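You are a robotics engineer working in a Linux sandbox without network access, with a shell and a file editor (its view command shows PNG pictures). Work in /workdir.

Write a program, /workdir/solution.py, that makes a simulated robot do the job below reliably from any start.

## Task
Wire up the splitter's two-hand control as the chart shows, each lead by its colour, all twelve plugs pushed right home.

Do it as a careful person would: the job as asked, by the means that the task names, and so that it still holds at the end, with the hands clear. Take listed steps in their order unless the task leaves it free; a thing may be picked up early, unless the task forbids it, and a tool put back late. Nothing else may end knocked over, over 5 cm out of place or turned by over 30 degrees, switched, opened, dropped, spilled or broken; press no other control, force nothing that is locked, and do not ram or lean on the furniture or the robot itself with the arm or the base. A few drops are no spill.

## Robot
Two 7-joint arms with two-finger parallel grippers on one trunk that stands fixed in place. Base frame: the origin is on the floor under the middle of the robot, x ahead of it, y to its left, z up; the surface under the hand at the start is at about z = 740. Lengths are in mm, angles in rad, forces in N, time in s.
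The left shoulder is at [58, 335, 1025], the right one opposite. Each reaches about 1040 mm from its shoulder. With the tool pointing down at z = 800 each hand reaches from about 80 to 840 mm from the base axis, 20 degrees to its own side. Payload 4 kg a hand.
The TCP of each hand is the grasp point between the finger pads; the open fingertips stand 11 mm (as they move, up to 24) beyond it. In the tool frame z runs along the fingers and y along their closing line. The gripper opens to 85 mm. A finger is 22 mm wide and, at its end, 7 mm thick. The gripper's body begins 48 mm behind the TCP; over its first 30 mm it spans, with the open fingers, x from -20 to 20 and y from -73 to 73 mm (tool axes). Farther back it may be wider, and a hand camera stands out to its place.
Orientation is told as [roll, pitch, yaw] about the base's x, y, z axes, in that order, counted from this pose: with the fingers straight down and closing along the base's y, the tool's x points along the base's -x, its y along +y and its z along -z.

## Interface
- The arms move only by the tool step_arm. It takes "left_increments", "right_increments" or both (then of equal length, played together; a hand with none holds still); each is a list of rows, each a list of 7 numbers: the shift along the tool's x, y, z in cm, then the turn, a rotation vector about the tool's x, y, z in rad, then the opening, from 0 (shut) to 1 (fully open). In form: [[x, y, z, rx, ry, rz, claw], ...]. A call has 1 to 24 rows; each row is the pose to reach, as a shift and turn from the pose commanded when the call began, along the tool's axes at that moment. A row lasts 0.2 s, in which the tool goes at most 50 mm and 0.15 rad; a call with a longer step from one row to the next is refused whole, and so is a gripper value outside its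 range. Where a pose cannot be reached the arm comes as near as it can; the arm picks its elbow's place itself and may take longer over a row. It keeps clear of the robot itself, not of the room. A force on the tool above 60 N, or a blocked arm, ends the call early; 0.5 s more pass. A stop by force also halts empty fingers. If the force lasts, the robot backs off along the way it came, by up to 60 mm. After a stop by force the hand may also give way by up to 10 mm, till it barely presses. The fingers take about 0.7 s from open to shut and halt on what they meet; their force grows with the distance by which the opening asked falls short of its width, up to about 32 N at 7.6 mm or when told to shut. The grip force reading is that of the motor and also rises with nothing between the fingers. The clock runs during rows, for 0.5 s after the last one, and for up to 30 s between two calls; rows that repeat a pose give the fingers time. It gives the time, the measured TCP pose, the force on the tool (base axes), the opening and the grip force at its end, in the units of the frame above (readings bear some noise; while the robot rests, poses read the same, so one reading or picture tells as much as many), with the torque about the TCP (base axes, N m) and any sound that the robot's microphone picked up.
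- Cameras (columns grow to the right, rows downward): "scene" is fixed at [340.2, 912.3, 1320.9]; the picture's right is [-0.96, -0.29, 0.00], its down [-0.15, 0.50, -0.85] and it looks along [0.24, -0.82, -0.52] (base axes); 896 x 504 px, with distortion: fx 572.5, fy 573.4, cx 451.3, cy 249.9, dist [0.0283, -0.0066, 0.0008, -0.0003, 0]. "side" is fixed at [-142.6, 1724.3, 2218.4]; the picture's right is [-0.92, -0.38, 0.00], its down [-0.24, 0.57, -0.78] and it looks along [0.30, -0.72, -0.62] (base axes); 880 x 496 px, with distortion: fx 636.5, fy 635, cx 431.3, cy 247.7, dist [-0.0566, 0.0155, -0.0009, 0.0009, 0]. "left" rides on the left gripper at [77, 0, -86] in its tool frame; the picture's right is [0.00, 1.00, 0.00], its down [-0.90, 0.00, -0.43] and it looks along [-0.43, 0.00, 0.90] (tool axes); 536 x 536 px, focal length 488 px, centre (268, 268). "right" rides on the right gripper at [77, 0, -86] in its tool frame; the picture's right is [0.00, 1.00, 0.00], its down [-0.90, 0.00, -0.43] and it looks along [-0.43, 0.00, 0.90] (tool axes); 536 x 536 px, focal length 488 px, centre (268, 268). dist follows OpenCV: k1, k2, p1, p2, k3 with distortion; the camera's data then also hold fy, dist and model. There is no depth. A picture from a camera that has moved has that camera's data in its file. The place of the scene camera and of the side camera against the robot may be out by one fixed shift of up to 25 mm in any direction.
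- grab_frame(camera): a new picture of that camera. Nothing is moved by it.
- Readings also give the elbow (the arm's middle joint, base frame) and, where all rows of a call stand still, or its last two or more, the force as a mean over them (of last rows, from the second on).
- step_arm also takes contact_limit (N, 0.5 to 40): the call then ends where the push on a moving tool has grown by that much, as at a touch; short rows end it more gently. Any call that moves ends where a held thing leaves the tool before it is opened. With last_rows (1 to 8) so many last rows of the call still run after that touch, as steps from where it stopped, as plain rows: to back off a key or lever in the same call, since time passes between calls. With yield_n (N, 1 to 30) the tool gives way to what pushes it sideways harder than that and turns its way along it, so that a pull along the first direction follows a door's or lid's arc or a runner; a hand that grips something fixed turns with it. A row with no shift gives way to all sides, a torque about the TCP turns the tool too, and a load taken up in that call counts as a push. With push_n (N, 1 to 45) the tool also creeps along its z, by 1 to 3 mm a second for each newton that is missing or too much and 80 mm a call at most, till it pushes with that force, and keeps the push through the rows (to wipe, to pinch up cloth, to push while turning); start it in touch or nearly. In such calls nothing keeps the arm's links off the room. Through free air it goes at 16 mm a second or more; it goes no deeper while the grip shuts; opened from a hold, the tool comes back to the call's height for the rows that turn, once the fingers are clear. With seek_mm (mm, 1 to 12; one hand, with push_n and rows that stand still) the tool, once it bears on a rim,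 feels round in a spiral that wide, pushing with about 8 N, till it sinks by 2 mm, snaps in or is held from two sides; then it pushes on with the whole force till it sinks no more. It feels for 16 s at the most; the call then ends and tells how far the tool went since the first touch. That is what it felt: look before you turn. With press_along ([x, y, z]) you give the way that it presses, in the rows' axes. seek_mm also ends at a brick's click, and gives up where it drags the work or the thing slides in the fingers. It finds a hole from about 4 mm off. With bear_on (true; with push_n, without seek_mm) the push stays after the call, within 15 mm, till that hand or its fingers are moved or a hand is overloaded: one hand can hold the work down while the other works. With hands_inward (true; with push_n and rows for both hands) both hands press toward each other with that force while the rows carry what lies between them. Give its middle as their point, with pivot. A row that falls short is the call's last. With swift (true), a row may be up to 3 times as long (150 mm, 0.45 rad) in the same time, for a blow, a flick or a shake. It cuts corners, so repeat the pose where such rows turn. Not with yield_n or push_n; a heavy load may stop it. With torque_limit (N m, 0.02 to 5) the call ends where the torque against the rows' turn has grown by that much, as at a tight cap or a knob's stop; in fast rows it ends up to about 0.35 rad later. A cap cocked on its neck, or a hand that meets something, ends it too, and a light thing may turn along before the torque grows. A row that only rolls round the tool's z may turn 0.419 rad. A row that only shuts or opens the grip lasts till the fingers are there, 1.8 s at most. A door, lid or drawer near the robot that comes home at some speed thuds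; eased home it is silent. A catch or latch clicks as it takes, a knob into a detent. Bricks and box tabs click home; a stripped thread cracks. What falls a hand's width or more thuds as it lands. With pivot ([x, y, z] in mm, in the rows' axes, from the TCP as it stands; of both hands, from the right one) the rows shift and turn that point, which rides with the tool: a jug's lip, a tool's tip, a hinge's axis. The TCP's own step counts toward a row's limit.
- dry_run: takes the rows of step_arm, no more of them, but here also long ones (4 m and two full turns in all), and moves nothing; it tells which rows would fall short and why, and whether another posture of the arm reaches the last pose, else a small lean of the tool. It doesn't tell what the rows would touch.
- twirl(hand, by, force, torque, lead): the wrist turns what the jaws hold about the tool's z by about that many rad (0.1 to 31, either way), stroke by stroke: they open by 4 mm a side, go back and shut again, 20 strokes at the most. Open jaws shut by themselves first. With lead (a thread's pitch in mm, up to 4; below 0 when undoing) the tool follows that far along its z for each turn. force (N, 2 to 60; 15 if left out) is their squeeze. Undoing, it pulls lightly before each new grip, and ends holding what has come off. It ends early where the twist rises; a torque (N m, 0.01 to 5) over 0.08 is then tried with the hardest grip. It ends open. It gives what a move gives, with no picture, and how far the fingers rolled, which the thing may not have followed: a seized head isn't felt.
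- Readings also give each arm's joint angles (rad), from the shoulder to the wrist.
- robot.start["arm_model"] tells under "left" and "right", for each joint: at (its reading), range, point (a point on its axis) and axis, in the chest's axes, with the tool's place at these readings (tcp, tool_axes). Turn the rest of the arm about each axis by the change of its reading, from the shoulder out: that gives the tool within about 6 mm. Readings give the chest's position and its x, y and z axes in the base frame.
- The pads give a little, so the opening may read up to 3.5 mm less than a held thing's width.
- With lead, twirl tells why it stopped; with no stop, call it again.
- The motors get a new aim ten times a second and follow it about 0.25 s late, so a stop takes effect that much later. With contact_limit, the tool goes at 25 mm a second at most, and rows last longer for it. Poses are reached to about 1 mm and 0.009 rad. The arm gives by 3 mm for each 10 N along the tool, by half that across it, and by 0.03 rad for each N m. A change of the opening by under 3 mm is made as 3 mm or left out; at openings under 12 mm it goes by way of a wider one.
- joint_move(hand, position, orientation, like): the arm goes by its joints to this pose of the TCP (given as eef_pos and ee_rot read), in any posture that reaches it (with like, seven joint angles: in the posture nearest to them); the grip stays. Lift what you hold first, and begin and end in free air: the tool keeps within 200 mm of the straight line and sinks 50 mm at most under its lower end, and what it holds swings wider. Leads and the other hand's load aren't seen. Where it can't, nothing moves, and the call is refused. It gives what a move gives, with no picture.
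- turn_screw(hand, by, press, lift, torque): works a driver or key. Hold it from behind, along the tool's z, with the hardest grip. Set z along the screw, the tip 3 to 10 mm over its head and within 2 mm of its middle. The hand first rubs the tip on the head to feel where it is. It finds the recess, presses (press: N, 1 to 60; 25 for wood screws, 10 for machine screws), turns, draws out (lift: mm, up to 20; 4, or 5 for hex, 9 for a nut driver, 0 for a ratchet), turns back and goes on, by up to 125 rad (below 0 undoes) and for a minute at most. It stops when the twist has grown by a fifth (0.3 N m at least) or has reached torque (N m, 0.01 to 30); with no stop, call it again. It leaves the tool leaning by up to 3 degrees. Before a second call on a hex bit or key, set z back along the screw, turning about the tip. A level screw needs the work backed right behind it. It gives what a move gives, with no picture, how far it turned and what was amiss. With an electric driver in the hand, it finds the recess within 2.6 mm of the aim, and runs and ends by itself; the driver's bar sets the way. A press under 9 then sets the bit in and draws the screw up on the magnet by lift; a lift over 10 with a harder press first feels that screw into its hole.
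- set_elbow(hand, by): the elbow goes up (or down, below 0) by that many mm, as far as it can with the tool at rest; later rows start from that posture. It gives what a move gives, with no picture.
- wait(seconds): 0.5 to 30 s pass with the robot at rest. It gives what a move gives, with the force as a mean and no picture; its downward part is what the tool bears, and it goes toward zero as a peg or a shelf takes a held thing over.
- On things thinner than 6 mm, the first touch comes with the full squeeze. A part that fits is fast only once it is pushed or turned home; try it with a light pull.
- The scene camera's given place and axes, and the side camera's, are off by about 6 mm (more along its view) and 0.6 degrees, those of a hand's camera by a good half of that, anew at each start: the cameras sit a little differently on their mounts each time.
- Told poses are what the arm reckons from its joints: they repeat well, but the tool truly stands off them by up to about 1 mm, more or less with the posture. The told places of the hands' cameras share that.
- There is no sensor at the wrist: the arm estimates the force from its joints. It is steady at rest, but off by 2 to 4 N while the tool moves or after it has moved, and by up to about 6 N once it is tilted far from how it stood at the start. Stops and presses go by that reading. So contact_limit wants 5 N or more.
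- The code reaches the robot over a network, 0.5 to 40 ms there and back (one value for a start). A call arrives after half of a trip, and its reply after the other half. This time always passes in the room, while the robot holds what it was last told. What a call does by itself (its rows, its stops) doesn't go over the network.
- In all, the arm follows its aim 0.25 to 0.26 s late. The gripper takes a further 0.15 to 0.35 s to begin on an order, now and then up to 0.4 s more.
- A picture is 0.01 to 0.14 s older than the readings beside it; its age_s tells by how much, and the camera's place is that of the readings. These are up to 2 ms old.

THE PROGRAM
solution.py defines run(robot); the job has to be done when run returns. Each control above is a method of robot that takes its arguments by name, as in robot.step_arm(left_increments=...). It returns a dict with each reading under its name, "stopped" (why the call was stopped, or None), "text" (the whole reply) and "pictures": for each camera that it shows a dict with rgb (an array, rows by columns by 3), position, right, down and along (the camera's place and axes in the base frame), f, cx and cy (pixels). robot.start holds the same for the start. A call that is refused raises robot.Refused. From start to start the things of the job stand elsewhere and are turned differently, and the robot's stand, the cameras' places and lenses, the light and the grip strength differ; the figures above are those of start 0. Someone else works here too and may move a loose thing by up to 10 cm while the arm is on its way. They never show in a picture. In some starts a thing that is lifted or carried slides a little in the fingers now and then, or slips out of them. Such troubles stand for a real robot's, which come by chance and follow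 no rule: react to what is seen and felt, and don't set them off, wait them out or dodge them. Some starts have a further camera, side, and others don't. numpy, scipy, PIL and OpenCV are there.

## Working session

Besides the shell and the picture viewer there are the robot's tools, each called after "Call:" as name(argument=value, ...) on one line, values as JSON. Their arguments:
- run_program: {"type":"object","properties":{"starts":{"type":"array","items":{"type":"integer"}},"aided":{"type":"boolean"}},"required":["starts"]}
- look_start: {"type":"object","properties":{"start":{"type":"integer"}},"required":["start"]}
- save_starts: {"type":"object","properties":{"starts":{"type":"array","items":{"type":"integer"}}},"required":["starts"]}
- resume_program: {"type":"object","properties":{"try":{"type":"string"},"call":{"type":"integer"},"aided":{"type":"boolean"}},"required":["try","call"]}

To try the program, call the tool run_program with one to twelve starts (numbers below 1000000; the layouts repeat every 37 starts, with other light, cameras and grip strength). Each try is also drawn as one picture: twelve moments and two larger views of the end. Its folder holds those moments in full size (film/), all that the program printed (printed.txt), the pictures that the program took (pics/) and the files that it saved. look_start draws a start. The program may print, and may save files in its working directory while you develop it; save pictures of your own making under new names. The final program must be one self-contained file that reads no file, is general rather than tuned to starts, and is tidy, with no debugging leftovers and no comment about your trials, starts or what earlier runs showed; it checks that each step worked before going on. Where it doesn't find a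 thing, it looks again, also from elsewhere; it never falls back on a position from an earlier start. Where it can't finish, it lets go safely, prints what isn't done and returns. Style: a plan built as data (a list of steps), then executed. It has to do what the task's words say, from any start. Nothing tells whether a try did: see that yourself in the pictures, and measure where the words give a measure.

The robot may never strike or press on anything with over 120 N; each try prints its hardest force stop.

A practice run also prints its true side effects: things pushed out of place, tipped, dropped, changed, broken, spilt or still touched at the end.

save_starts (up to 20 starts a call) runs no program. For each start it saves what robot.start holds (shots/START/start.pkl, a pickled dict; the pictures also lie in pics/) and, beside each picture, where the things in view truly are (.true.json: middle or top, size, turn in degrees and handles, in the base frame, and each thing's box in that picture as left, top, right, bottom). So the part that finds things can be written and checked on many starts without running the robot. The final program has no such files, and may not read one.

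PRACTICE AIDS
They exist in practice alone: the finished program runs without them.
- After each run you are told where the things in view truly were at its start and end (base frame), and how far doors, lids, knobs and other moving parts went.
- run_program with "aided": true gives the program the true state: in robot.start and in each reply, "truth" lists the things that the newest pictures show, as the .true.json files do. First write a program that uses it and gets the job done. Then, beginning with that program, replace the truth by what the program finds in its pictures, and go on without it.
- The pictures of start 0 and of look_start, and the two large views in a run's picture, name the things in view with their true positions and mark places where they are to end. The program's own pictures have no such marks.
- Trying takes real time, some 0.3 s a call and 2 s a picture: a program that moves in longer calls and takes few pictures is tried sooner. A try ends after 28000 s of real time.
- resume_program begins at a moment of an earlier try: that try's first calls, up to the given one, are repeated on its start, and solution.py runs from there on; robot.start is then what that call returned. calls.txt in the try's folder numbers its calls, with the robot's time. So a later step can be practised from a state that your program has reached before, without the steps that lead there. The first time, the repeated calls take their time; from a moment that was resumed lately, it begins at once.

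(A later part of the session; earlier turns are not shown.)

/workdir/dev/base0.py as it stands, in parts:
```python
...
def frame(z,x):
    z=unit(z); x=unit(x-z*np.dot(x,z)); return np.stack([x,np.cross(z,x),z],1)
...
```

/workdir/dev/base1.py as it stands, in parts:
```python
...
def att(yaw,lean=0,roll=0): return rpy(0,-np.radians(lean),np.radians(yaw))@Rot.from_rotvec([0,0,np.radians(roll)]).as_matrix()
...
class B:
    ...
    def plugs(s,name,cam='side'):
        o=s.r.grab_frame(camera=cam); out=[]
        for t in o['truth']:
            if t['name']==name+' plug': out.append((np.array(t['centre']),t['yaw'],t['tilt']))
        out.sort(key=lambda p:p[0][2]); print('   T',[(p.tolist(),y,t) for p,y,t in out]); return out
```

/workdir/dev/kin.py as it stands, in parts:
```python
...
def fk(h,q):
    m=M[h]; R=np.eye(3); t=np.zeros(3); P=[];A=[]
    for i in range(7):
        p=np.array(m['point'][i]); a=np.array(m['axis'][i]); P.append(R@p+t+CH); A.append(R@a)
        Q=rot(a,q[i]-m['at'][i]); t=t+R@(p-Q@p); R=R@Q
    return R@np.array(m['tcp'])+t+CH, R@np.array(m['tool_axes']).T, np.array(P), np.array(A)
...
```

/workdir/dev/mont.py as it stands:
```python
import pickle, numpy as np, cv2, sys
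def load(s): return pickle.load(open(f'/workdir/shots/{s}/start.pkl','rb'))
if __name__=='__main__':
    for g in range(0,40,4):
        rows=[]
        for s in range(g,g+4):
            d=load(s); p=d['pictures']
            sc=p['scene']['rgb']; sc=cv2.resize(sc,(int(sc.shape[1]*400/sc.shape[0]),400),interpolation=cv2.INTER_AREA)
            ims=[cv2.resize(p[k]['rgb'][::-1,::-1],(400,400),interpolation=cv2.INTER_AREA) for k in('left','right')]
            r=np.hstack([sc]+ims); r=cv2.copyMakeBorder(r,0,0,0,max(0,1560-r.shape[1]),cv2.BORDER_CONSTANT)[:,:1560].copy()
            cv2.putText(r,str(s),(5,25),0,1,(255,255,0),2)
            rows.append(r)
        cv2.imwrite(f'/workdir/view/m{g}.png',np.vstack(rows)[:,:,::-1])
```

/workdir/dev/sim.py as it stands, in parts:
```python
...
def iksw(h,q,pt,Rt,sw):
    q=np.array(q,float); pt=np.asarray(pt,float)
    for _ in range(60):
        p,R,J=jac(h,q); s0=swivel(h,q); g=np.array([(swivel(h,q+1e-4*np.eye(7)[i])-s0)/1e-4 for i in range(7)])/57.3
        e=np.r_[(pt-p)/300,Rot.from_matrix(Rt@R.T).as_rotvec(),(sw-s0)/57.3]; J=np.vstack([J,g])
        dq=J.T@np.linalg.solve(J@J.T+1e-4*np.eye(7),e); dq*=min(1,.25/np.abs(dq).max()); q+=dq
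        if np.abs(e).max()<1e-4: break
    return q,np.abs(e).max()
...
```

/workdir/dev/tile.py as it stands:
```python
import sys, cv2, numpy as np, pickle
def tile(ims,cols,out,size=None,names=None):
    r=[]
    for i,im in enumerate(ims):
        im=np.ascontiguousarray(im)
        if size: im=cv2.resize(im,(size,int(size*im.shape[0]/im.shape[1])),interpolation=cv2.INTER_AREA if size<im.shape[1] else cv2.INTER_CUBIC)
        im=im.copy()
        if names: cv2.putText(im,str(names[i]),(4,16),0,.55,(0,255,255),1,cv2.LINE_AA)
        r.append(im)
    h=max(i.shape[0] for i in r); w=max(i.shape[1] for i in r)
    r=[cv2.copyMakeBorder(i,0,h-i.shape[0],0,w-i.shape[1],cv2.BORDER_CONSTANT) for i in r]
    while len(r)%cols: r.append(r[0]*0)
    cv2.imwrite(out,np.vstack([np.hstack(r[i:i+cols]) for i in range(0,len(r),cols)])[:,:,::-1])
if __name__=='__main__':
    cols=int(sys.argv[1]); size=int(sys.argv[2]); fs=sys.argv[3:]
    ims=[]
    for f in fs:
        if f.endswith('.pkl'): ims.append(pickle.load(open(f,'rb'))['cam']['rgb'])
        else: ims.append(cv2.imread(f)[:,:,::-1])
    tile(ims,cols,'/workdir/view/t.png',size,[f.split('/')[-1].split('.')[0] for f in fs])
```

```bash
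cd /workdir; mkdir -p src; cat > src/p1_geom.py <<'E'
import cv2
import numpy as np
from scipy.optimize import least_squares
from scipy.spatial.transform import Rotation

# ------------------------------------------------------------------ the parts (mm)

TABLE_Z = 740.0
DEVICES = ("LEFT HAND", "STOP", "VALVE", "MOTOR", "RAM LIMIT", "RIGHT HAND")
PORTS = tuple("ABCDEF")
# The mouths of the sockets in the board's frame: backward, to the left, above the bench.
SOCKETS = {name: np.array([0.0, 195.0 - 78 * i, 44.0]) for i, name in enumerate(DEVICES)}
SOCKETS.update({name: np.array([116.0, 105.0 - 42 * i, 61.0]) for i, name in enumerate(PORTS)})
# The housings on the board: from and to backward, half width, height of the top.
HOUSINGS = ((-80, 16, 228, 40), (-76, -36, 220, 66), (66, 134, 131, 56))

# A plug by the distance from its tip.
PIN, COLLAR, SHOULDER, PLUG_LENGTH = 13.0, 20.0, 40.0, 50.0
PLUG_RADIUS, CORD_RADIUS = 7.5, 2.25

# Hue and its tolerance (degrees) and the least saturation of each coloured lead.
HUES = {"red": (3, 9, 0.5), "orange": (22, 8, 0.6), "yellow": (47, 10, 0.55),
        "green": (128, 32, 0.36), "blue": (218, 20, 0.45)}
COLOURS = (*HUES, "white")

# ------------------------------------------------------------------ geometry

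UP = np.array([0.0, 0.0, 1.0])
SIDE = {"left": 1, "right": -1}
OTHER = {"left": "right", "right": "left"}


def unit(v):
    v = np.asarray(v, float)
    return v / np.linalg.norm(v, axis=-1, keepdims=True)


def turn(vector):
    return Rotation.from_rotvec(vector).as_matrix()


def turn_between(a, b):
    """The rotation vector, in the axes of a, that takes orientation a to b."""
    return Rotation.from_matrix(a.T @ b).as_rotvec()


def from_angles(angles):
    return Rotation.from_euler("xyz", angles).as_matrix() @ np.diag([-1.0, 1.0, -1.0])


def attitude(heading, lean=0.0, roll=0.0):
    """Tool axes with the fingers swung from straight down toward a heading (degrees)."""
    return from_angles(np.radians([0, -lean, heading])) @ turn([0, 0, np.radians(roll)])


def toward(heading):
    return np.array([np.cos(np.radians(heading)), np.sin(np.radians(heading)), 0.0])


def ramp(value, low, high):
    return np.clip((value - low) / (high - low), 0, 1)


def sample(image, pixels):
    """An image's values at any array of (column, row); zero outside of it."""
    flat = np.nan_to_num(pixels, nan=-9).clip(-9, 9999).astype(np.float32).reshape(-1, 2)
    count = len(flat)
    grid = np.resize(flat, (-(-count // 1024) * 1024, 2)).reshape(-1, 1024, 2)
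    values = cv2.remap(image, grid, None, cv2.INTER_LINEAR)
    return values.reshape(-1, *image.shape[2:])[:count].reshape(pixels.shape[:-1] + image.shape[2:])


class View:
    """One picture of a hand camera; mount is the camera's shift and turn on its bracket."""

    def __init__(self, hand, picture, mount):
        self.hand = hand
        self.rgb = np.asarray(picture["rgb"], np.float32) / 255
        self.f = float(picture["f"])
        self.centre = np.array([picture["cx"], picture["cy"]], float) - 0.5
        told = np.column_stack([picture[k] for k in ("right", "down", "along")])
        self.told = np.array(picture["position"], float), Rotation.from_matrix(told).as_matrix()
        self.place(mount)
        self.masks = {}

    def place(self, mount):
        position, axes = self.told
        self.position, self.axes = position + axes @ mount[:3], axes @ turn(mount[3:])

    def project(self, points):
        local = (points - self.position) @ self.axes
        return self.centre + self.f * local[..., :2] / np.maximum(local[..., 2:], 1e-3)

    def sees(self, points, margin=0):
        pixels = self.project(points)
        return ((pixels >= margin) & (pixels < np.array(self.rgb.shape[1::-1]) - 1 - margin)).all(-1)

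    def gray(self):
        return cv2.cvtColor(self.rgb, cv2.COLOR_RGB2GRAY)

    def mask(self, colour):
        """How much each pixel looks like a lead of that colour, from 0 to 1."""
        if colour not in self.masks:
            hue, sat, val = cv2.split(cv2.cvtColor(cv2.GaussianBlur(self.rgb, (0, 0), 0.7), cv2.COLOR_RGB2HSV))
            if colour == "white":
                usual = np.median(val)
                found = ramp(sat, 0.27, 0.19) * ramp(val, 1.1 * usual, 1.45 * usual)
            else:
                middle, width, least = HUES[colour]
                off = np.abs((hue - middle + 180) % 360 - 180)
                found = ramp(off, width + 3, width - 3) * ramp(sat, least - 0.08, least + 0.05) * ramp(val, 0.06, 0.13)
            self.masks[colour] = found.astype(np.float32)
        return self.masks[colour]


def plane_grid(low, high, z, step):
    """Points of a level plane; the first index runs along x and the second along y."""
    x, y = np.meshgrid(np.arange(low[0], high[0], step), np.arange(low[1], high[1], step), indexing="ij")
    return np.stack([x, y, np.full_like(x, z, float)], -1)


def radii(half, step):
    span = np.arange(-half, half + 1) * step
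    return np.hypot(*np.meshgrid(span, span))

E
cat > src/p2_board.py <<'E'

# ------------------------------------------------------------------ seeing the board


class Board:
    """The mounting plate, with its origin on the bench under the middle of the devices' sockets."""

    def __init__(self, pose):
        self.pose = np.array(pose, float)
        self.origin, self.axes = self.pose[:3], turn([0, 0, self.pose[3]])
        self.heading = np.degrees(self.pose[3])

    def to_base(self, local):
        return self.origin + np.asarray(local, float) @ self.axes.T

    def to_local(self, points):
        return (points - self.origin) @ self.axes

    def socket(self, name):
        return self.to_base(SOCKETS[name])

    def height(self, points, margin=0.0):
        """The z of the bench or of the housing at these places."""
        local = self.to_local(points)
        top = np.zeros(local.shape[:-1])
        for front, back, half, height in HOUSINGS:
            over = ((local[..., 0] > front - margin) & (local[..., 0] < back + margin)
                    & (np.abs(local[..., 1]) < half + margin))
            top = np.maximum(top, over * height)
        return top + self.origin[2]


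def find_board(views):
    """The board's rough pose from the pattern of its dark sockets and two coloured boxes, or None."""
    low, high, step = (300, -500), (950, 500), 2.0
    r = radii(8, step)
    inner, outer = r <= 8.5, (r > 12) & (r <= 16)
    spot = (outer / outer.sum() - inner / inner.sum()).astype(np.float32)

    def merged(z, feature):
        grid = plane_grid(low, high, TABLE_Z + z, step)
        return np.max([feature(v, v.project(grid)) * v.sees(grid, 15) for v in views], 0).astype(np.float32)

    def dark_spots(view, pixels):
        flat = np.log(sample(cv2.GaussianBlur(view.gray(), (0, 0), 1), pixels) + 0.03)
        return np.clip(cv2.filter2D(flat, -1, spot), 0, 1)

    rows = {z: merged(z, dark_spots) for z in {s[2] for s in SOCKETS.values()}}
    cues = [(rows[s[2]], s) for s in SOCKETS.values()]
    for name, colour in (("STOP", "yellow"), ("MOTOR", "blue")):
        box = merged(40, lambda view, pixels: cv2.blur(sample(view.mask(colour), pixels), (31, 31)))
        cues.append((3 * box, SOCKETS[name] - [30, 0, 0]))
    best = (0, None)
    for yaw in np.radians(np.arange(-30, 30.1, 1)):
        total = 0
        for image, offset in cues:
            dx, dy = (turn([0, 0, yaw]) @ offset)[:2] / step
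            total = total + cv2.warpAffine(image, np.float32([[1, 0, -dy], [0, 1, -dx]]), image.shape[::-1])
        i, j = np.unravel_index(total.argmax(), total.shape)
        if total[i, j] > best[0]:
            best = (total[i, j], [low[0] + i * step, low[1] + j * step, TABLE_Z, yaw])
    return Board(best[1]) if best[0] > 7 else None


def find_mouth(view, guess, reach):
    """The middle of the bright ring round a socket's hole near a guess, in its plane, or None."""
    step, half = 0.25, 34
    if not view.sees(guess, 25):
        return None
    span = reach + half * step
    grid = plane_grid(guess - span, guess + span, guess[2], step)
    flat = np.sqrt(sample(view.gray(), view.project(grid)))
    r = radii(half, step)
    blur = max(0.45, 0.9 * np.linalg.norm(guess - view.position) / view.f)
    ring = np.exp(-0.5 * ((r - 4.9) / blur) ** 2) + 0.25 * ramp(r, 4.4, 5.4)
    match = cv2.matchTemplate(flat, ring.astype(np.float32), cv2.TM_CCOEFF_NORMED, mask=(r < 8).astype(np.float32))
    match = np.nan_to_num(match, posinf=0)
    i, j = np.unravel_index(match.argmax(), match.shape)
    return grid[i + half, j + half] if match[i, j] > 0.55 else None


def fit_board(views, board):
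    """Fit the board's pose and both cameras' mounts to the sockets seen; None if too few are."""
    spread = np.tile([2.5] * 3 + [0.005] * 3, 2)
    state = np.r_[board.pose, np.zeros(12)]

    def apply(state):
        mounts = {"left": state[4:10], "right": state[10:16]}
        for view in views:
            view.place(mounts[view.hand])
        return Board(state[:4]), mounts

    def misses(state):
        board, _ = apply(state)
        return np.concatenate([view.project(board.socket(name)) - pixel for view, name, pixel in seen])

    for reach in (9, 3):
        board, _ = apply(state)
        found = [(view, name, find_mouth(view, board.socket(name), reach)) for view in views for name in SOCKETS]
        seen = [(view, name, view.project(mouth)) for view, name, mouth in found if mouth is not None]
        if min(sum(view.hand == hand for view, _, _ in seen) for hand in SIDE) < 10:
            return None
        state = least_squares(lambda s: np.r_[misses(s) / 1.5, s[4:] / spread, (s[2] - TABLE_Z) / 3], state,
                              loss="soft_l1", x_scale=np.r_[1, 1, 1, 0.003, spread]).x
    return apply(state) if np.median(np.abs(misses(state))) < 2 else None

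E
cat > src/p5_robot.py <<'E'

# ------------------------------------------------------------------ moving the arms


class Trouble(Exception):
    """A step did not work out."""


class Arms:
    """Both arms, moved by poses in the base frame."""

    ROW_TIME, MOST_ROWS, FULL_OPENING = 0.2, 24, 85.0

    def __init__(self, robot):
        self.robot = robot
        self.state = dict(robot.start)
        self.aim = {hand: self.pose(hand) for hand in SIDE}
        self.claw = {hand: min(1.0, self.opening(hand) / self.FULL_OPENING) for hand in SIDE}
        self.mounts = {hand: np.zeros(6) for hand in SIDE}
        self.sounds = []

    def pose(self, hand):
        return np.array(self.state[hand + "_eef_pos"], float), from_angles(self.state[hand + "_ee_rot"])

    def opening(self, hand):
        return float(self.state[hand + "_opening"])

    def force(self, hand):
        return np.array(self.state[hand + "_wrist_force"], float)

    def joints(self, hand):
        return np.array(self.state[hand + "_joint angles"], float)

    def call(self, control, **arguments):
        reply = getattr(self.robot, control)(**arguments)
        self.state.update(reply)
        if reply.get("heard"):
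            self.sounds.append(str(reply["heard"]))
        return reply

    def wait(self, seconds):
        self.call("wait", seconds=seconds)

    def look(self, hand):
        return View(hand, self.robot.grab_frame(camera=hand)["pictures"][hand], self.mounts[hand])

    def rows(self, hand, poses):
        place, axes = self.aim[hand]
        return [[*map(float, axes.T @ (p - place) / 10), *map(float, turn_between(axes, r)), self.claw[hand]]
                for p, r in poses]

    def play(self, poses, **options):
        """Send each hand through its poses, one a row; returns why it was stopped, or None."""
        for first in range(0, len(next(iter(poses.values()))), self.MOST_ROWS):
            part = {hand: row[first:first + self.MOST_ROWS] for hand, row in poses.items()}
            reply = self.call("step_arm", **{h + "_increments": self.rows(h, p) for h, p in part.items()}, **options)
            for hand in part:
                settled = reply["stopped"] or "push_n" in options
                self.aim[hand] = self.pose(hand) if settled else part[hand][-1]
            if reply["stopped"]:
                return reply["stopped"]
        return None

    def move(self, paths, speed=200.0, spin=0.6, **options):
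        """Take the hands together through their lists of (place, axes), easing in and out."""
        legs = max(len(path) for path in paths.values())
        paths = {h: [self.aim[h], *path, *[path[-1]] * (legs - len(path))] for h, path in paths.items()}
        lasts = [max(max(np.linalg.norm(path[i + 1][0] - path[i][0]) / speed,
                         np.linalg.norm(turn_between(path[i][1], path[i + 1][1])) / spin, 1e-3)
                     for path in paths.values()) for i in range(legs)]
        marks = np.r_[0, np.cumsum(lasts)]
        count = int(np.ceil(1.25 * marks[-1] / self.ROW_TIME))
        k = np.arange(1, count + 1)
        pace = np.minimum(1, np.minimum(k, count + 1 - k) / (0.2 * count + 1))
        poses = {hand: [] for hand in paths}
        for at in np.interp(np.cumsum(pace) / pace.sum() * marks[-1], marks, np.arange(legs + 1)):
            leg = min(int(at), legs - 1)
            for hand, path in paths.items():
                (p, r), (q, s) = path[leg:leg + 2]
                poses[hand].append((p + (q - p) * (at - leg), r @ turn(turn_between(r, s) * (at - leg))))
        return self.play(poses, **options)

    def go(self, hand, *path, **options):
        return self.move({hand: list(path)}, **options)

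    def set_opening(self, hand, opening):
        """The opening that the fingers take with the next move."""
        self.claw[hand] = float(opening) / self.FULL_OPENING

    def grip(self, hand, opening):
        self.set_opening(hand, opening)
        self.play({hand: [self.aim[hand]]})
        return self.opening(hand)

    def swing_to(self, hand, place, axes, like):
        """Go by the joints to a pose, in the posture nearest to the given one."""
        angles = Rotation.from_matrix(axes @ np.diag([-1.0, 1.0, -1.0])).as_euler("xyz")
        self.call("joint_move", hand=hand, position=[*map(float, place)], orientation=[*map(float, angles)],
                  like=list(like))
        self.aim[hand] = self.pose(hand)

E
cat > dev/hook.py <<'E'

# ---- dev hook
import pickle, time, os
class Spy:
    def __init__(s,robot):
        s.r=robot; s.start=robot.start; s.Refused=robot.Refused; s.n=0; s.tag=''; s.last=dict(robot.start); s.truth=None
    def __getattr__(s,name):
        f=getattr(s.r,name)
        def g(**k):
            o=f(**k); s.n+=1
            if name=='grab_frame':
                c=k['camera']; s.truth=o.get('truth'); p=dict(o['pictures'][c])
                pickle.dump({'cam':p,'hand':c,'st':{a:b for a,b in s.last.items() if a not in('pictures','truth','text','arm_model')},'truth':s.truth,'tag':s.tag,'mount':getattr(s,'arms',None) and s.arms.mounts.get(c)},open(f'p{s.n:04d}_{c}.pkl','wb'))
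                print(f'    #{s.n} pic {c} {s.tag}')
            elif name!='dry_run':
                s.last.update(o); hs=[h for h in SIDE if h+'_increments' in k or k.get('hand')==h]
                print(f"    #{s.n} {name} t={o['time']}",' | '.join(f"{h[0]} {o[h+'_eef_pos']} F{o[h+'_wrist_force']} op{o[h+'_opening']} j{np.round(o[h+'_joint angles'],1).tolist()}" for h in hs), (o['stopped'] or '')[:110], o.get('heard') or '')
            return o
        return g
E
cd dev; python3 -c "
from sim import *
h='left'; q0=np.array([-0.39,0.77,-1.29,2.0,1.03,0.66,2.78])
for p,R in (([470,160,1060],att(0)),([450,220,1030],att(-10,10))):
  for sw in (55,65):
    q,e=iksw(h,q0,p,R,sw); print(q.round(2).tolist(),fk(h,q)[2][3].round())
    q,e=iksw('right',q0,np.array(p)*[1,-1,1],np.diag([1,-1,1])@R@np.diag([1,-1,1]),sw); print(q.round(2).tolist())
"
cat > ../dev/t3.py <<'E'
import sys,time; sys.path.insert(0,'/workdir/dev')
exec(open('/workdir/src/p1_geom.py').read()+open('/workdir/src/p2_board.py').read().replace('return Board(best[1]) if','print(round(best[0],1),end=" "); return Board(best[1]) if'))
from mont import load
for s in range(37):
    d=load(s); V=[View(h,d['pictures'][h],np.zeros(6)) for h in SIDE]; t=time.time(); b=find_board(V); print(s,b and (b.pose[:2].tolist(),round(b.heading)),end='; ')
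print(time.time()-t)
E
python3 t3.py
```

```text
[-0.34, 0.72, -1.47, 1.39, 0.72, 1.64, 2.11] [ 314.  432. 1344.]
[-0.34, 0.72, -1.47, 1.39, 0.72, 1.64, 2.11]
[-0.34, 0.82, -1.61, 1.39, 0.83, 1.72, 2.01] [ 342.  442. 1317.]
[-0.34, 0.82, -1.61, 1.39, 0.83, 1.72, 2.01]
[-0.7, 0.69, -1.69, 1.76, 0.83, 1.39, 2.22] [ 254.  509. 1353.]
[-0.7, 0.69, -1.69, 1.76, 0.83, 1.39, 2.22]
[-0.66, 0.8, -1.79, 1.76, 0.93, 1.51, 2.12] [ 287.  524. 1322.]
[-0.66, 0.8, -1.79, 1.76, 0.93, 1.51, 2.12]
10.6 0 ([580.0, 52.0], 0); 7.8 1 ([526.0, -48.0], -2); 8.5 2 ([580.0, -50.0], -1); 8.9 3 ([532.0, 4.0], 1); 10.0 4 ([580.0, 0.0], 0); 11.7 5 ([528.0, 50.0], 0); 10.2 6 ([580.0, 50.0], -1); 9.0 7 ([580.0, 100.0], -1); 8.5 8 ([528.0, 50.0], 0); 9.5 9 ([526.0, -48.0], -1); 9.8 10 ([528.0, -100.0], 1); 8.8 11 ([532.0, 102.0], 1); 9.7 12 ([534.0, 0.0], 0); 9.3 13 ([526.0, -48.0], -2); 10.5 14 ([536.0, 2.0], -1); 11.7 15 ([576.0, -54.0], 0); 8.3 16 ([580.0, -48.0], 1); 10.8 17 ([528.0, -2.0], -1); 10.7 18 ([534.0, 2.0], 0); 6.2 19 None; 8.6 20 ([580.0, -46.0], -1); 10.7 21 ([528.0, 0.0], 0); 10.1 22 ([528.0, 52.0], 0); 9.2 23 ([526.0, 2.0], 1); 10.4 24 ([528.0, -4.0], 0); 9.8 25 ([530.0, 2.0], 1); 9.0 26 ([580.0, 2.0], -1); 6.9 27 None; 10.2 28 ([532.0, 54.0], 0); 10.4 29 ([524.0, -52.0], 0); 7.7 30 ([576.0, -2.0], -2); 5.7 31 None; 9.3 32 ([576.0, -50.0], -1); 6.2 33 None; 10.8 34 ([530.0, -50.0], 0); 5.8 35 None; 10.5 36 ([528.0, 2.0], 0); 0.3192133903503418
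```

```bash
cd /workdir/dev; cat > lib.py <<'E'
import sys,time,glob,pickle,json; sys.path.insert(0,'/workdir/dev')
exec(''.join(open(f).read() for f in sorted(glob.glob('/workdir/src/p[1-4]*.py'))))
from tile import tile
def PK(f): return pickle.load(open(f,'rb'))
def LV(f,mount=None):
    d=PK(f); m=d.get('mount') if mount is None else mount
    v=View(d.get('hand','left'),d['cam'],np.zeros(6) if m is None else m); v.d=d; v.name=f.split('/')[-1][:-4]; return v
def u8(v): return (np.clip(v.rgb,0,1)*255).astype(np.uint8)
E
python3 -c "
from lib import *
for f,c in (('../runs/003_start0/v9.pkl',(440,-262)),('../runs/005_start0/v1.pkl',(440,-262))):
    v=LV(f); g=plane_grid(c,(c[0]+75,c[1]+32),747.5,.1); im=sample(v.rgb,v.project(g)); print(v.position)
    red=im[...,0]-im[...,1]; 
    for i in range(300,700,15):
        r=red[i]; t=(np.median(np.sort(r)[-30:])+.05)/2; k=np.where(r>t)[0]
        if r.max()>.25: print(round(c[0]+i*.1,1),round(len(k)*.05,2),round(c[1]+k.mean()*.1,2),end=' | ')
    print(); pr=im[:,155:185].mean(1); d=np.abs(np.diff(cv2.GaussianBlur(pr,(0,0),2),axis=0)).sum(1); print([round(c[0]+i*.1,1) for i in range(1,len(d)-1) if d[i]>d[i-1] and d[i]>d[i+1] and d[i]>.015])
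    for i in (180,220,285):
        d=np.abs(np.diff(im[i-8:i+8].mean(0),axis=0)).sum(1); print(c[0]+i*.1,[(round(c[1]+j*.1,1)) for j in range(1,len(d)-1) if d[j]>d[j-1] and d[j]>d[j+1] and d[j]>.03])
"
```

```text
[ 442.9 -230.4  907.9]
474.5 7.25 -244.1 | 476.0 7.2 -244.05 | 477.5 7.05 -244.1 | 479.0 6.9 -244.05 | 480.5 6.8 -243.95 | 482.0 6.75 -243.9 | 483.5 6.85 -243.9 | 485.0 7.0 -243.85 | 486.5 7.1 -243.85 | 488.0 7.15 -243.8 | 489.5 7.25 -243.8 | 491.0 6.95 -243.9 | 492.5 6.3 -243.85 | 494.0 5.1 -244.05 | 495.5 4.2 -243.65 | 497.0 4.0 -243.55 | 498.5 3.75 -243.5 | 500.0 3.55 -243.5 | 501.5 3.3 -243.45 | 503.0 3.1 -243.35 | 504.5 2.65 -243.4 | 506.0 2.1 -243.25 | 507.5 2.1 -243.25 | 509.0 2.15 -243.2 | 
[453.5, 454.0, 455.3, 466.6, 467.5, 473.8, 494.2, 495.3, 504.8]
458.0 [-247.5, -246.3, -246.1, -245.8, -245.5, -242.2, -241.7, -241.3, -240.7, -240.5]
462.0 [-248.5, -248.3, -247.5, -246.3, -245.8, -245.5, -245.2, -241.6, -241.3]
468.5 [-251.9, -251.6, -251.0, -250.6, -250.0, -249.8, -249.2, -248.6, -248.2, -247.9, -247.0, -244.6, -244.2, -239.3, -239.0, -238.4, -237.6, -236.6]
[ 490.4 -246.2  881. ]
473.0 6.65 -243.8 | 474.5 7.15 -244.0 | 476.0 7.1 -243.95 | 477.5 6.95 -243.9 | 479.0 6.75 -243.9 | 480.5 6.55 -243.9 | 482.0 6.55 -243.8 | 483.5 6.6 -243.75 | 485.0 6.7 -243.75 | 486.5 6.85 -243.7 | 488.0 6.9 -243.65 | 489.5 6.95 -243.6 | 491.0 6.75 -243.7 | 492.5 6.2 -243.65 | 494.0 4.8 -243.75 | 495.5 4.15 -243.6 | 497.0 3.9 -243.55 | 498.5 3.75 -243.5 | 500.0 3.55 -243.5 | 501.5 3.25 -243.5 | 503.0 3.05 -243.5 | 504.5 2.4 -243.65 | 506.0 2.05 -243.4 | 507.5 2.1 -243.35 | 509.0 2.05 -243.3 | 
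[453.4, 454.3, 454.9, 464.8, 465.3, 471.6, 472.2, 493.6, 494.4, 504.5]
458.0 [-248.6, -248.3, -247.4, -247.1, -246.5, -245.4, -244.1, -243.8, -243.5, -243.2, -242.4, -242.0, -241.5, -241.2, -240.7]
462.0 [-248.5, -248.2, -247.7, -247.3, -247.0, -246.5, -246.2, -245.4, -243.5, -242.9, -242.4, -242.0, -241.5, -240.7, -240.3]
468.5 [-252.2, -252.0, -251.7, -251.2, -250.5, -250.3, -249.5, -249.2, -248.6, -247.3, -246.9, -246.1, -243.4, -240.9, -240.4, -240.0, -239.5, -239.3, -239.0, -238.6, -237.9, -237.3, -236.7]
```

```bash
cd /workdir; python3 - <<'E'
import re
s=open('src/p1_geom.py').read()
s=s.replace('''# A plug by the distance from its tip.
PIN, COLLAR, SHOULDER, PLUG_LENGTH = 13.0, 20.0, 40.0, 50.0
PLUG_RADIUS, CORD_RADIUS = 7.5, 2.25
''','''# A plug by the distance from its tip: the pin's and the collar's ends, the middle, the radii.
PIN, COLLAR, MIDDLE, PLUG_RADIUS = 13.3, 20.2, 25.0, 7.45
PROFILE = np.array([(0, 3.2), (1, 4), (13.2, 4), (13.3, 7.45), (20.2, 7.45), (20.3, 7.15), (28, 6.7), (35.5, 7.1),
                    (38.8, 6.2), (41, 4.15), (50.5, 2.9), (50.6, 2.15), (99, 2.15)])
''')
s=s.replace('''        self.masks = {}

''','''        self.masks, self.slopes = {}, None

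''',1)
s=s.replace('''    def mask(self, colour):''','''    def edges(self):
        """The products xx, xy and yy of the picture's slopes, summed over its colours."""
        if self.slopes is None:
            soft = cv2.GaussianBlur(np.sqrt(self.rgb + 0.01), (0, 0), 0.9)
            dx, dy = (cv2.Sobel(soft, -1, *order, scale=1 / 8) for order in ((1, 0), (0, 1)))
            self.slopes = np.dstack([(a * b).sum(-1) for a, b in ((dx, dx), (dx, dy), (dy, dy))])
        return self.slopes

    def mask(self, colour):''')
open('src/p1_geom.py','w').write(s)
E
cat > src/p4_plug.py <<'E'

# ------------------------------------------------------------------ seeing a plug


class Plug:
    """Where a plug is: its middle and the way that its pin points."""

    def __init__(self, middle, axis, score=0.0):
        self.middle, self.axis, self.score = np.array(middle, float), unit(axis), score

    def at(self, distance):
        """The point on the axis that far from the tip."""
        return self.middle + (MIDDLE - distance) * self.axis

    def into(self, place, axes):
        return Plug(axes.T @ (self.middle - place), axes.T @ self.axis, self.score)

    def out_of(self, place, axes):
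        return Plug(place + axes @ self.middle, axes @ self.axis, self.score)


def radius(distance):
    return np.interp(distance, *PROFILE.T)


def outline():
    """Pairs of near points along a plug's visible edges, as (from the tip, across, toward the eye)."""
    along = np.r_[2:13:2.0, 14.5, 16.5, 18.5, 22:39:2.0, 43:51:1.5]
    pairs = [[(s, side * radius(s), 0) for s in (at - 0.4, at + 0.4)] for at in along for side in (-1, 1)]
    for s, r, widest in ((0.5, 3.6, 0.9), (PIN, PLUG_RADIUS, 1.2), (COLLAR, 7.3, 1.2)):
        pairs += [[(s, r * np.sin(a), r * np.cos(a)) for a in (at - 0.05, at + 0.05)]
                  for at in np.linspace(-widest, widest, 8)]
    return np.array(pairs).transpose(1, 0, 2)


def colour_probes():
    """Points that should and should not show the lead's colour, and their weights."""
    inside = [(s, c, 3) for s in (24, 29, 34) for c in (-4.8, 0, 4.8)] + [(s, 0, 1) for s in (42, 46, 50, 54)]
    outside = [(s, c * (radius(s) + 3), 0) for s in (23, 29, 35, 47, 52) for c in (-1, 1)]
    outside += [(15.5, c, 5) for c in (-4, 4)] + [(6, c, 0) for c in (-7.5, 7.5)]
    weights = np.r_[np.full(len(inside), 1 / len(inside)), np.full(len(outside), -1 / len(outside))]
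    return np.array(inside + outside, float), weights


OUTLINE = outline()
PROBES, PROBE_WEIGHTS = colour_probes()


def plug_pixels(view, middles, axes, points):
    """The pixels of these model points for each of many plug poses."""
    across = unit(np.cross(axes, view.position - middles))
    frames = np.stack([-axes, across, np.cross(across, axes)], 1)
    return view.project(middles[:, None] + (points - [MIDDLE, 0, 0]) @ frames)


def colour_fit(view, colour, middles, axes):
    return sample(view.mask(colour), plug_pixels(view, middles, axes, PROBES)) @ PROBE_WEIGHTS


def edge_fit(view, middles, axes):
    first, second = (plug_pixels(view, middles, axes, points) for points in OUTLINE)
    tx, ty = np.moveaxis(unit(second - first + 1e-9), -1, 0)
    xx, xy, yy = np.moveaxis(sample(view.edges(), (first + second) / 2), -1, 0)
    crossing = np.sqrt(np.maximum(xx * ty * ty - 2 * xy * tx * ty + yy * tx * tx, 0))
    return np.log1p(crossing / 0.015).mean(-1)


def plug_fit(views, colour, middles, axes):
    return np.mean([colour_fit(v, colour, middles, axes) + edge_fit(v, middles, axes) for v in views], 0)


def refine_plug(views, colour, guess, shift, tilt, penalty=None):
    """The pose near a guess that fits the views best; shift (mm) and tilt (rad) say how near."""
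    random = np.random.default_rng(0)
    across = np.linalg.svd(guess.axis[None])[2][1:]
    mean, cover = np.zeros(5), np.diag(np.r_[np.ones(3) * shift, tilt, tilt] ** 2)
    for _ in range(14):
        tries = np.vstack([mean, random.multivariate_normal(mean, cover, 160)])
        middles, axes = guess.middle + tries[:, :3], unit(guess.axis + tries[:, 3:] @ across)
        scores = plug_fit(views, colour, middles, axes)
        order = np.argsort(-(scores - (penalty(middles, axes) if penalty else 0)))
        steps = tries[order[:20]] - mean
        mean, cover = mean + steps.mean(0), 0.25 * cover + 0.75 * steps.T @ steps / len(steps)
    return Plug(middles[order[0]], axes[order[0]], scores[order[0]])


def best_apart(middles, scores, count, apart):
    """The indices of the best scores whose places lie apart from each other."""
    scores, chosen = scores.copy(), []
    for _ in range(count):
        chosen.append(scores.argmax())
        scores[np.linalg.norm(middles - middles[chosen[-1]], axis=1) < apart] = -np.inf
    return chosen


def find_hanging(views, colour, near, reach):
    """The plug that hangs within reach of a place, pin down."""
    middles = near + np.stack(np.meshgrid(*[np.arange(-r, r + 1, 3.0) for r in reach]), -1).reshape(-1, 3)
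    showing = np.min([sample(cv2.blur(v.mask(colour), (9, 9)), v.project(middles + 4 * UP)) for v in views], 0)
    middles = middles[np.argsort(-showing)[:max(50, min(4000, int((showing > 0.4).sum())))]]
    leans = unit([(0, 0, -1)] + [0.3 * toward(heading) - UP for heading in range(0, 360, 60)])
    middles, axes = np.repeat(middles, len(leans), 0), np.tile(leans, (len(middles), 1))
    scores = np.mean([colour_fit(view, colour, middles, axes) for view in views], 0)
    found = [refine_plug(views, colour, Plug(middles[i], axes[i]), 2.0, 0.12) for i in best_apart(middles, scores, 3, 8)]
    return max(found, key=lambda plug: plug.score)

E
cat >> dev/lib.py <<'E'
def draw(v,plugs,crop=None,k=3,col=(0,255,255)):
    im=u8(v); u=v.project(plugs[0].middle) if plugs else np.array([268,268])
    if crop is None: k=1; o=np.zeros(2)
    else:
        crop=int(crop*v.f/np.linalg.norm(plugs[0].middle-v.position)); o=np.round(u-crop); im=cv2.getRectSubPix(im,(2*crop+1,2*crop+1),(float(o[0]+crop),float(o[1]+crop))); k=k/(2*crop+1)
        im=cv2.resize(im,None,fx=k,fy=k,interpolation=cv2.INTER_CUBIC)
    for p in plugs:
        for q in plug_pixels(v,p.middle[None],p.axis[None],OUTLINE.mean(0))[0]:
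            q=(q-o+.5)*k-.5; cv2.circle(im,(int(q[0]*8),int(q[1]*8)),7,col,-1,cv2.LINE_AA,3)
    return im
def tl(p): return round(float(np.degrees(np.arccos(-p.axis[2]))),1)
E
cd dev; python3 -c "
from lib import *
ims=[]
for h,c in (('left',[490,27,892]),('right',[450,6,921])):
    V=[LV(f'../runs/008_start0/{h}{i}.pkl') for i in range(4)]
    t=time.time(); p=find_hanging(V[1:3],'red',np.array(c)+[10,-20,5],(60,60,40)); print(p.middle,p.axis,tl(p),p.score,time.time()-t)
    q=refine_plug(V[3:],'red',p,2,.03); print(q.middle,q.axis,tl(q),q.score)
    ims+=[draw(v,[p],36,360) for v in V[1:3]]+[draw(V[3],[q],36,360)]
tile(ims,3,'../view/t.png')
"
```

```text
[468.55204591  55.91820675 907.97155316] [ 0.25661082 -0.43084519 -0.86517242] 30.1 1.7992974748000412 0.14699721336364746
[473.98470874  59.18719549 907.69687922] [ 0.22387598 -0.39189874 -0.89235358] 26.8 2.3025197029032993
[448.27432373   7.85779653 922.30085781] [-0.25607897 -0.06921687 -0.96417456] 15.4 2.3830871979657564 0.1474597454071045
[452.01616105  13.36587487 922.06108048] [-0.06800489 -0.13919331 -0.9879274 ] 8.9 2.6926498604876397
```

View /workdir/view/t.png

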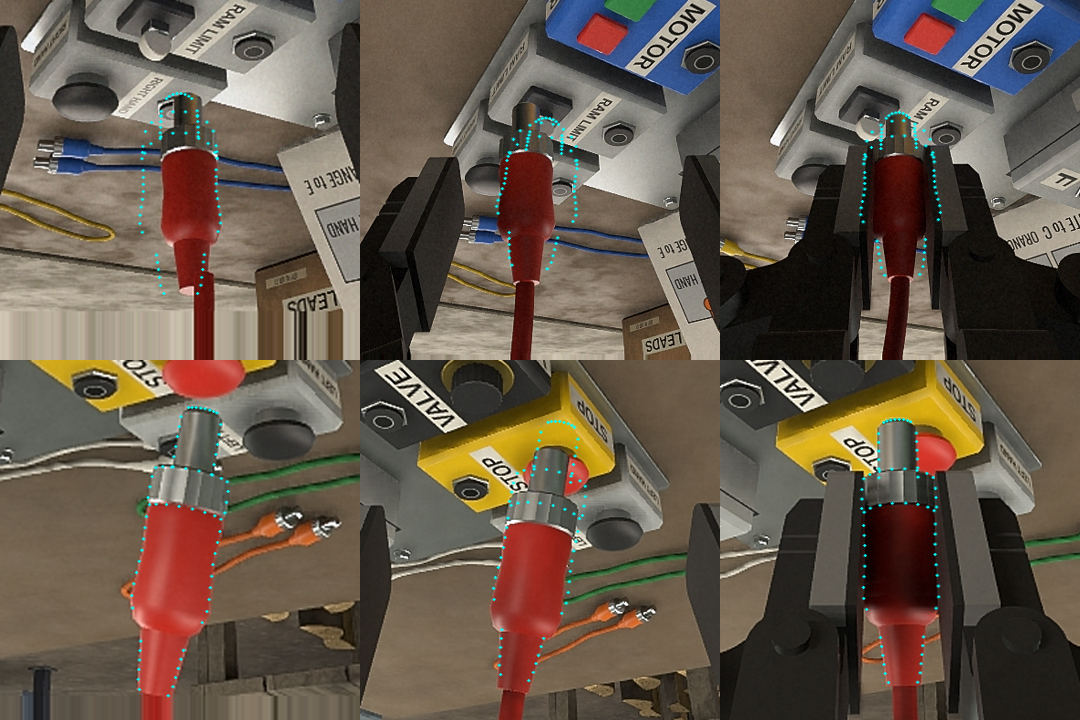

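```bash
cd /workdir; python3 - <<'E'
s=open('src/p4_plug.py').read()
a=s.index('def plug_fit('); b=s.index('def best_apart')
s=s[:a]+'''def sight_plug(view, colour, guess, shift=2.0, depth=5.0, tilt=0.1, penalty=None):
    """The pose near a guess that fits one view best; shift, depth (mm) and tilt (rad) say how near."""
    random = np.random.default_rng(0)
    ray = unit(guess.middle - view.position)
    across = unit(np.cross(guess.axis, ray))
    shifts, tilts = np.array([across, np.cross(across, ray), ray]), np.array([across, np.cross(across, guess.axis)])
    mean, cover = np.zeros(5), np.diag(np.array([shift, shift, depth, tilt, tilt]) ** 2)
    for _ in range(22):
        tries = np.vstack([mean, random.multivariate_normal(mean, cover, 180)])
        middles, axes = guess.middle + tries[:, :3] @ shifts, unit(guess.axis + tries[:, 3:] @ tilts)
        scores = colour_fit(view, colour, middles, axes) + edge_fit(view, middles, axes)
        order = np.argsort(-(scores - (penalty(middles, axes) if penalty else 0)))
        steps = tries[order[:22]] - mean
        mean, cover = mean + steps.mean(0), 0.25 * cover + 0.75 * steps.T @ steps / len(steps)
    return Plug(middles[order[0]], axes[order[0]], scores[order[0]])


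def merge_sightings(views, plugs):
    """The one plug that several views show, and by how many mm they disagree."""
    pull, push, lean = np.zeros((3, 3)), np.zeros(3), np.zeros((3, 3))
    for view, plug in zip(views, plugs):
        distance, ray = np.linalg.norm(plug.middle - view.position), unit(plug.middle - view.position)
        across = unit(np.cross(plug.axis, ray))
        weight = (np.eye(3) - 0.94 * np.outer(ray, ray)) / distance ** 2
        pull, push = pull + weight, push + weight @ plug.middle
        lean += (np.outer(across, across) + 0.02 * (np.eye(3) - np.outer(plug.axis, plug.axis))) / distance
    middle, axis = np.linalg.solve(pull, push), np.linalg.eigh(lean)[1][:, 0]
    miss = max(np.linalg.norm(np.cross(middle - v.position, unit(p.middle - v.position))) for v, p in zip(views, plugs))
    return Plug(middle, axis * np.sign(axis @ plugs[0].axis), min(plug.score for plug in plugs)), miss


'''+s[b:]
a=s.index('    found = [refine_plug')
s=s[:a]+'''    found = [merge_sightings(views, [sight_plug(view, colour, Plug(middles[i], axes[i])) for view in views])
             for i in best_apart(middles, scores, 3, 8)]
    return max(found, key=lambda f: f[0].score - 0.05 * f[1])

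'''
open('src/p4_plug.py','w').write(s)
E
cd dev; python3 -c "
from lib import *
np.set_printoptions(precision=2,suppress=True)
ims=[]
for h,c in (('left',[490,27,892]),('right',[450,6,921])):
    V=[LV(f'../runs/008_start0/{h}{i}.pkl') for i in range(4)]
    for v in V[1:]:
        t=time.time(); p,m=find_hanging([v],'red',np.array(c),(12,12,12)); print(p.middle,p.axis,tl(p),round(p.score,2),round(time.time()-t,2))
        ims+=[draw(v,[p],36,300)]
tile(ims,6,'../view/t.png',260)
"
```

```text
[491.48  22.43 893.04] [ 0.06 -0.13 -0.99] 8.4 2.96 0.14
[476.81  30.64 893.16] [-0.07 -0.   -1.  ] 3.9 2.92 0.15
[489.37  33.3  891.68] [ 0.05 -0.08 -1.  ] 5.4 2.85 0.13
[447.62   6.92 922.78] [-0.25 -0.06 -0.97] 14.8 2.76 0.15
[453.82  15.72 921.61] [-0.23 -0.06 -0.97] 13.6 2.85 0.13
[452.83  14.83 920.84] [-0.06 -0.15 -0.99] 9.4 2.78 0.14
```

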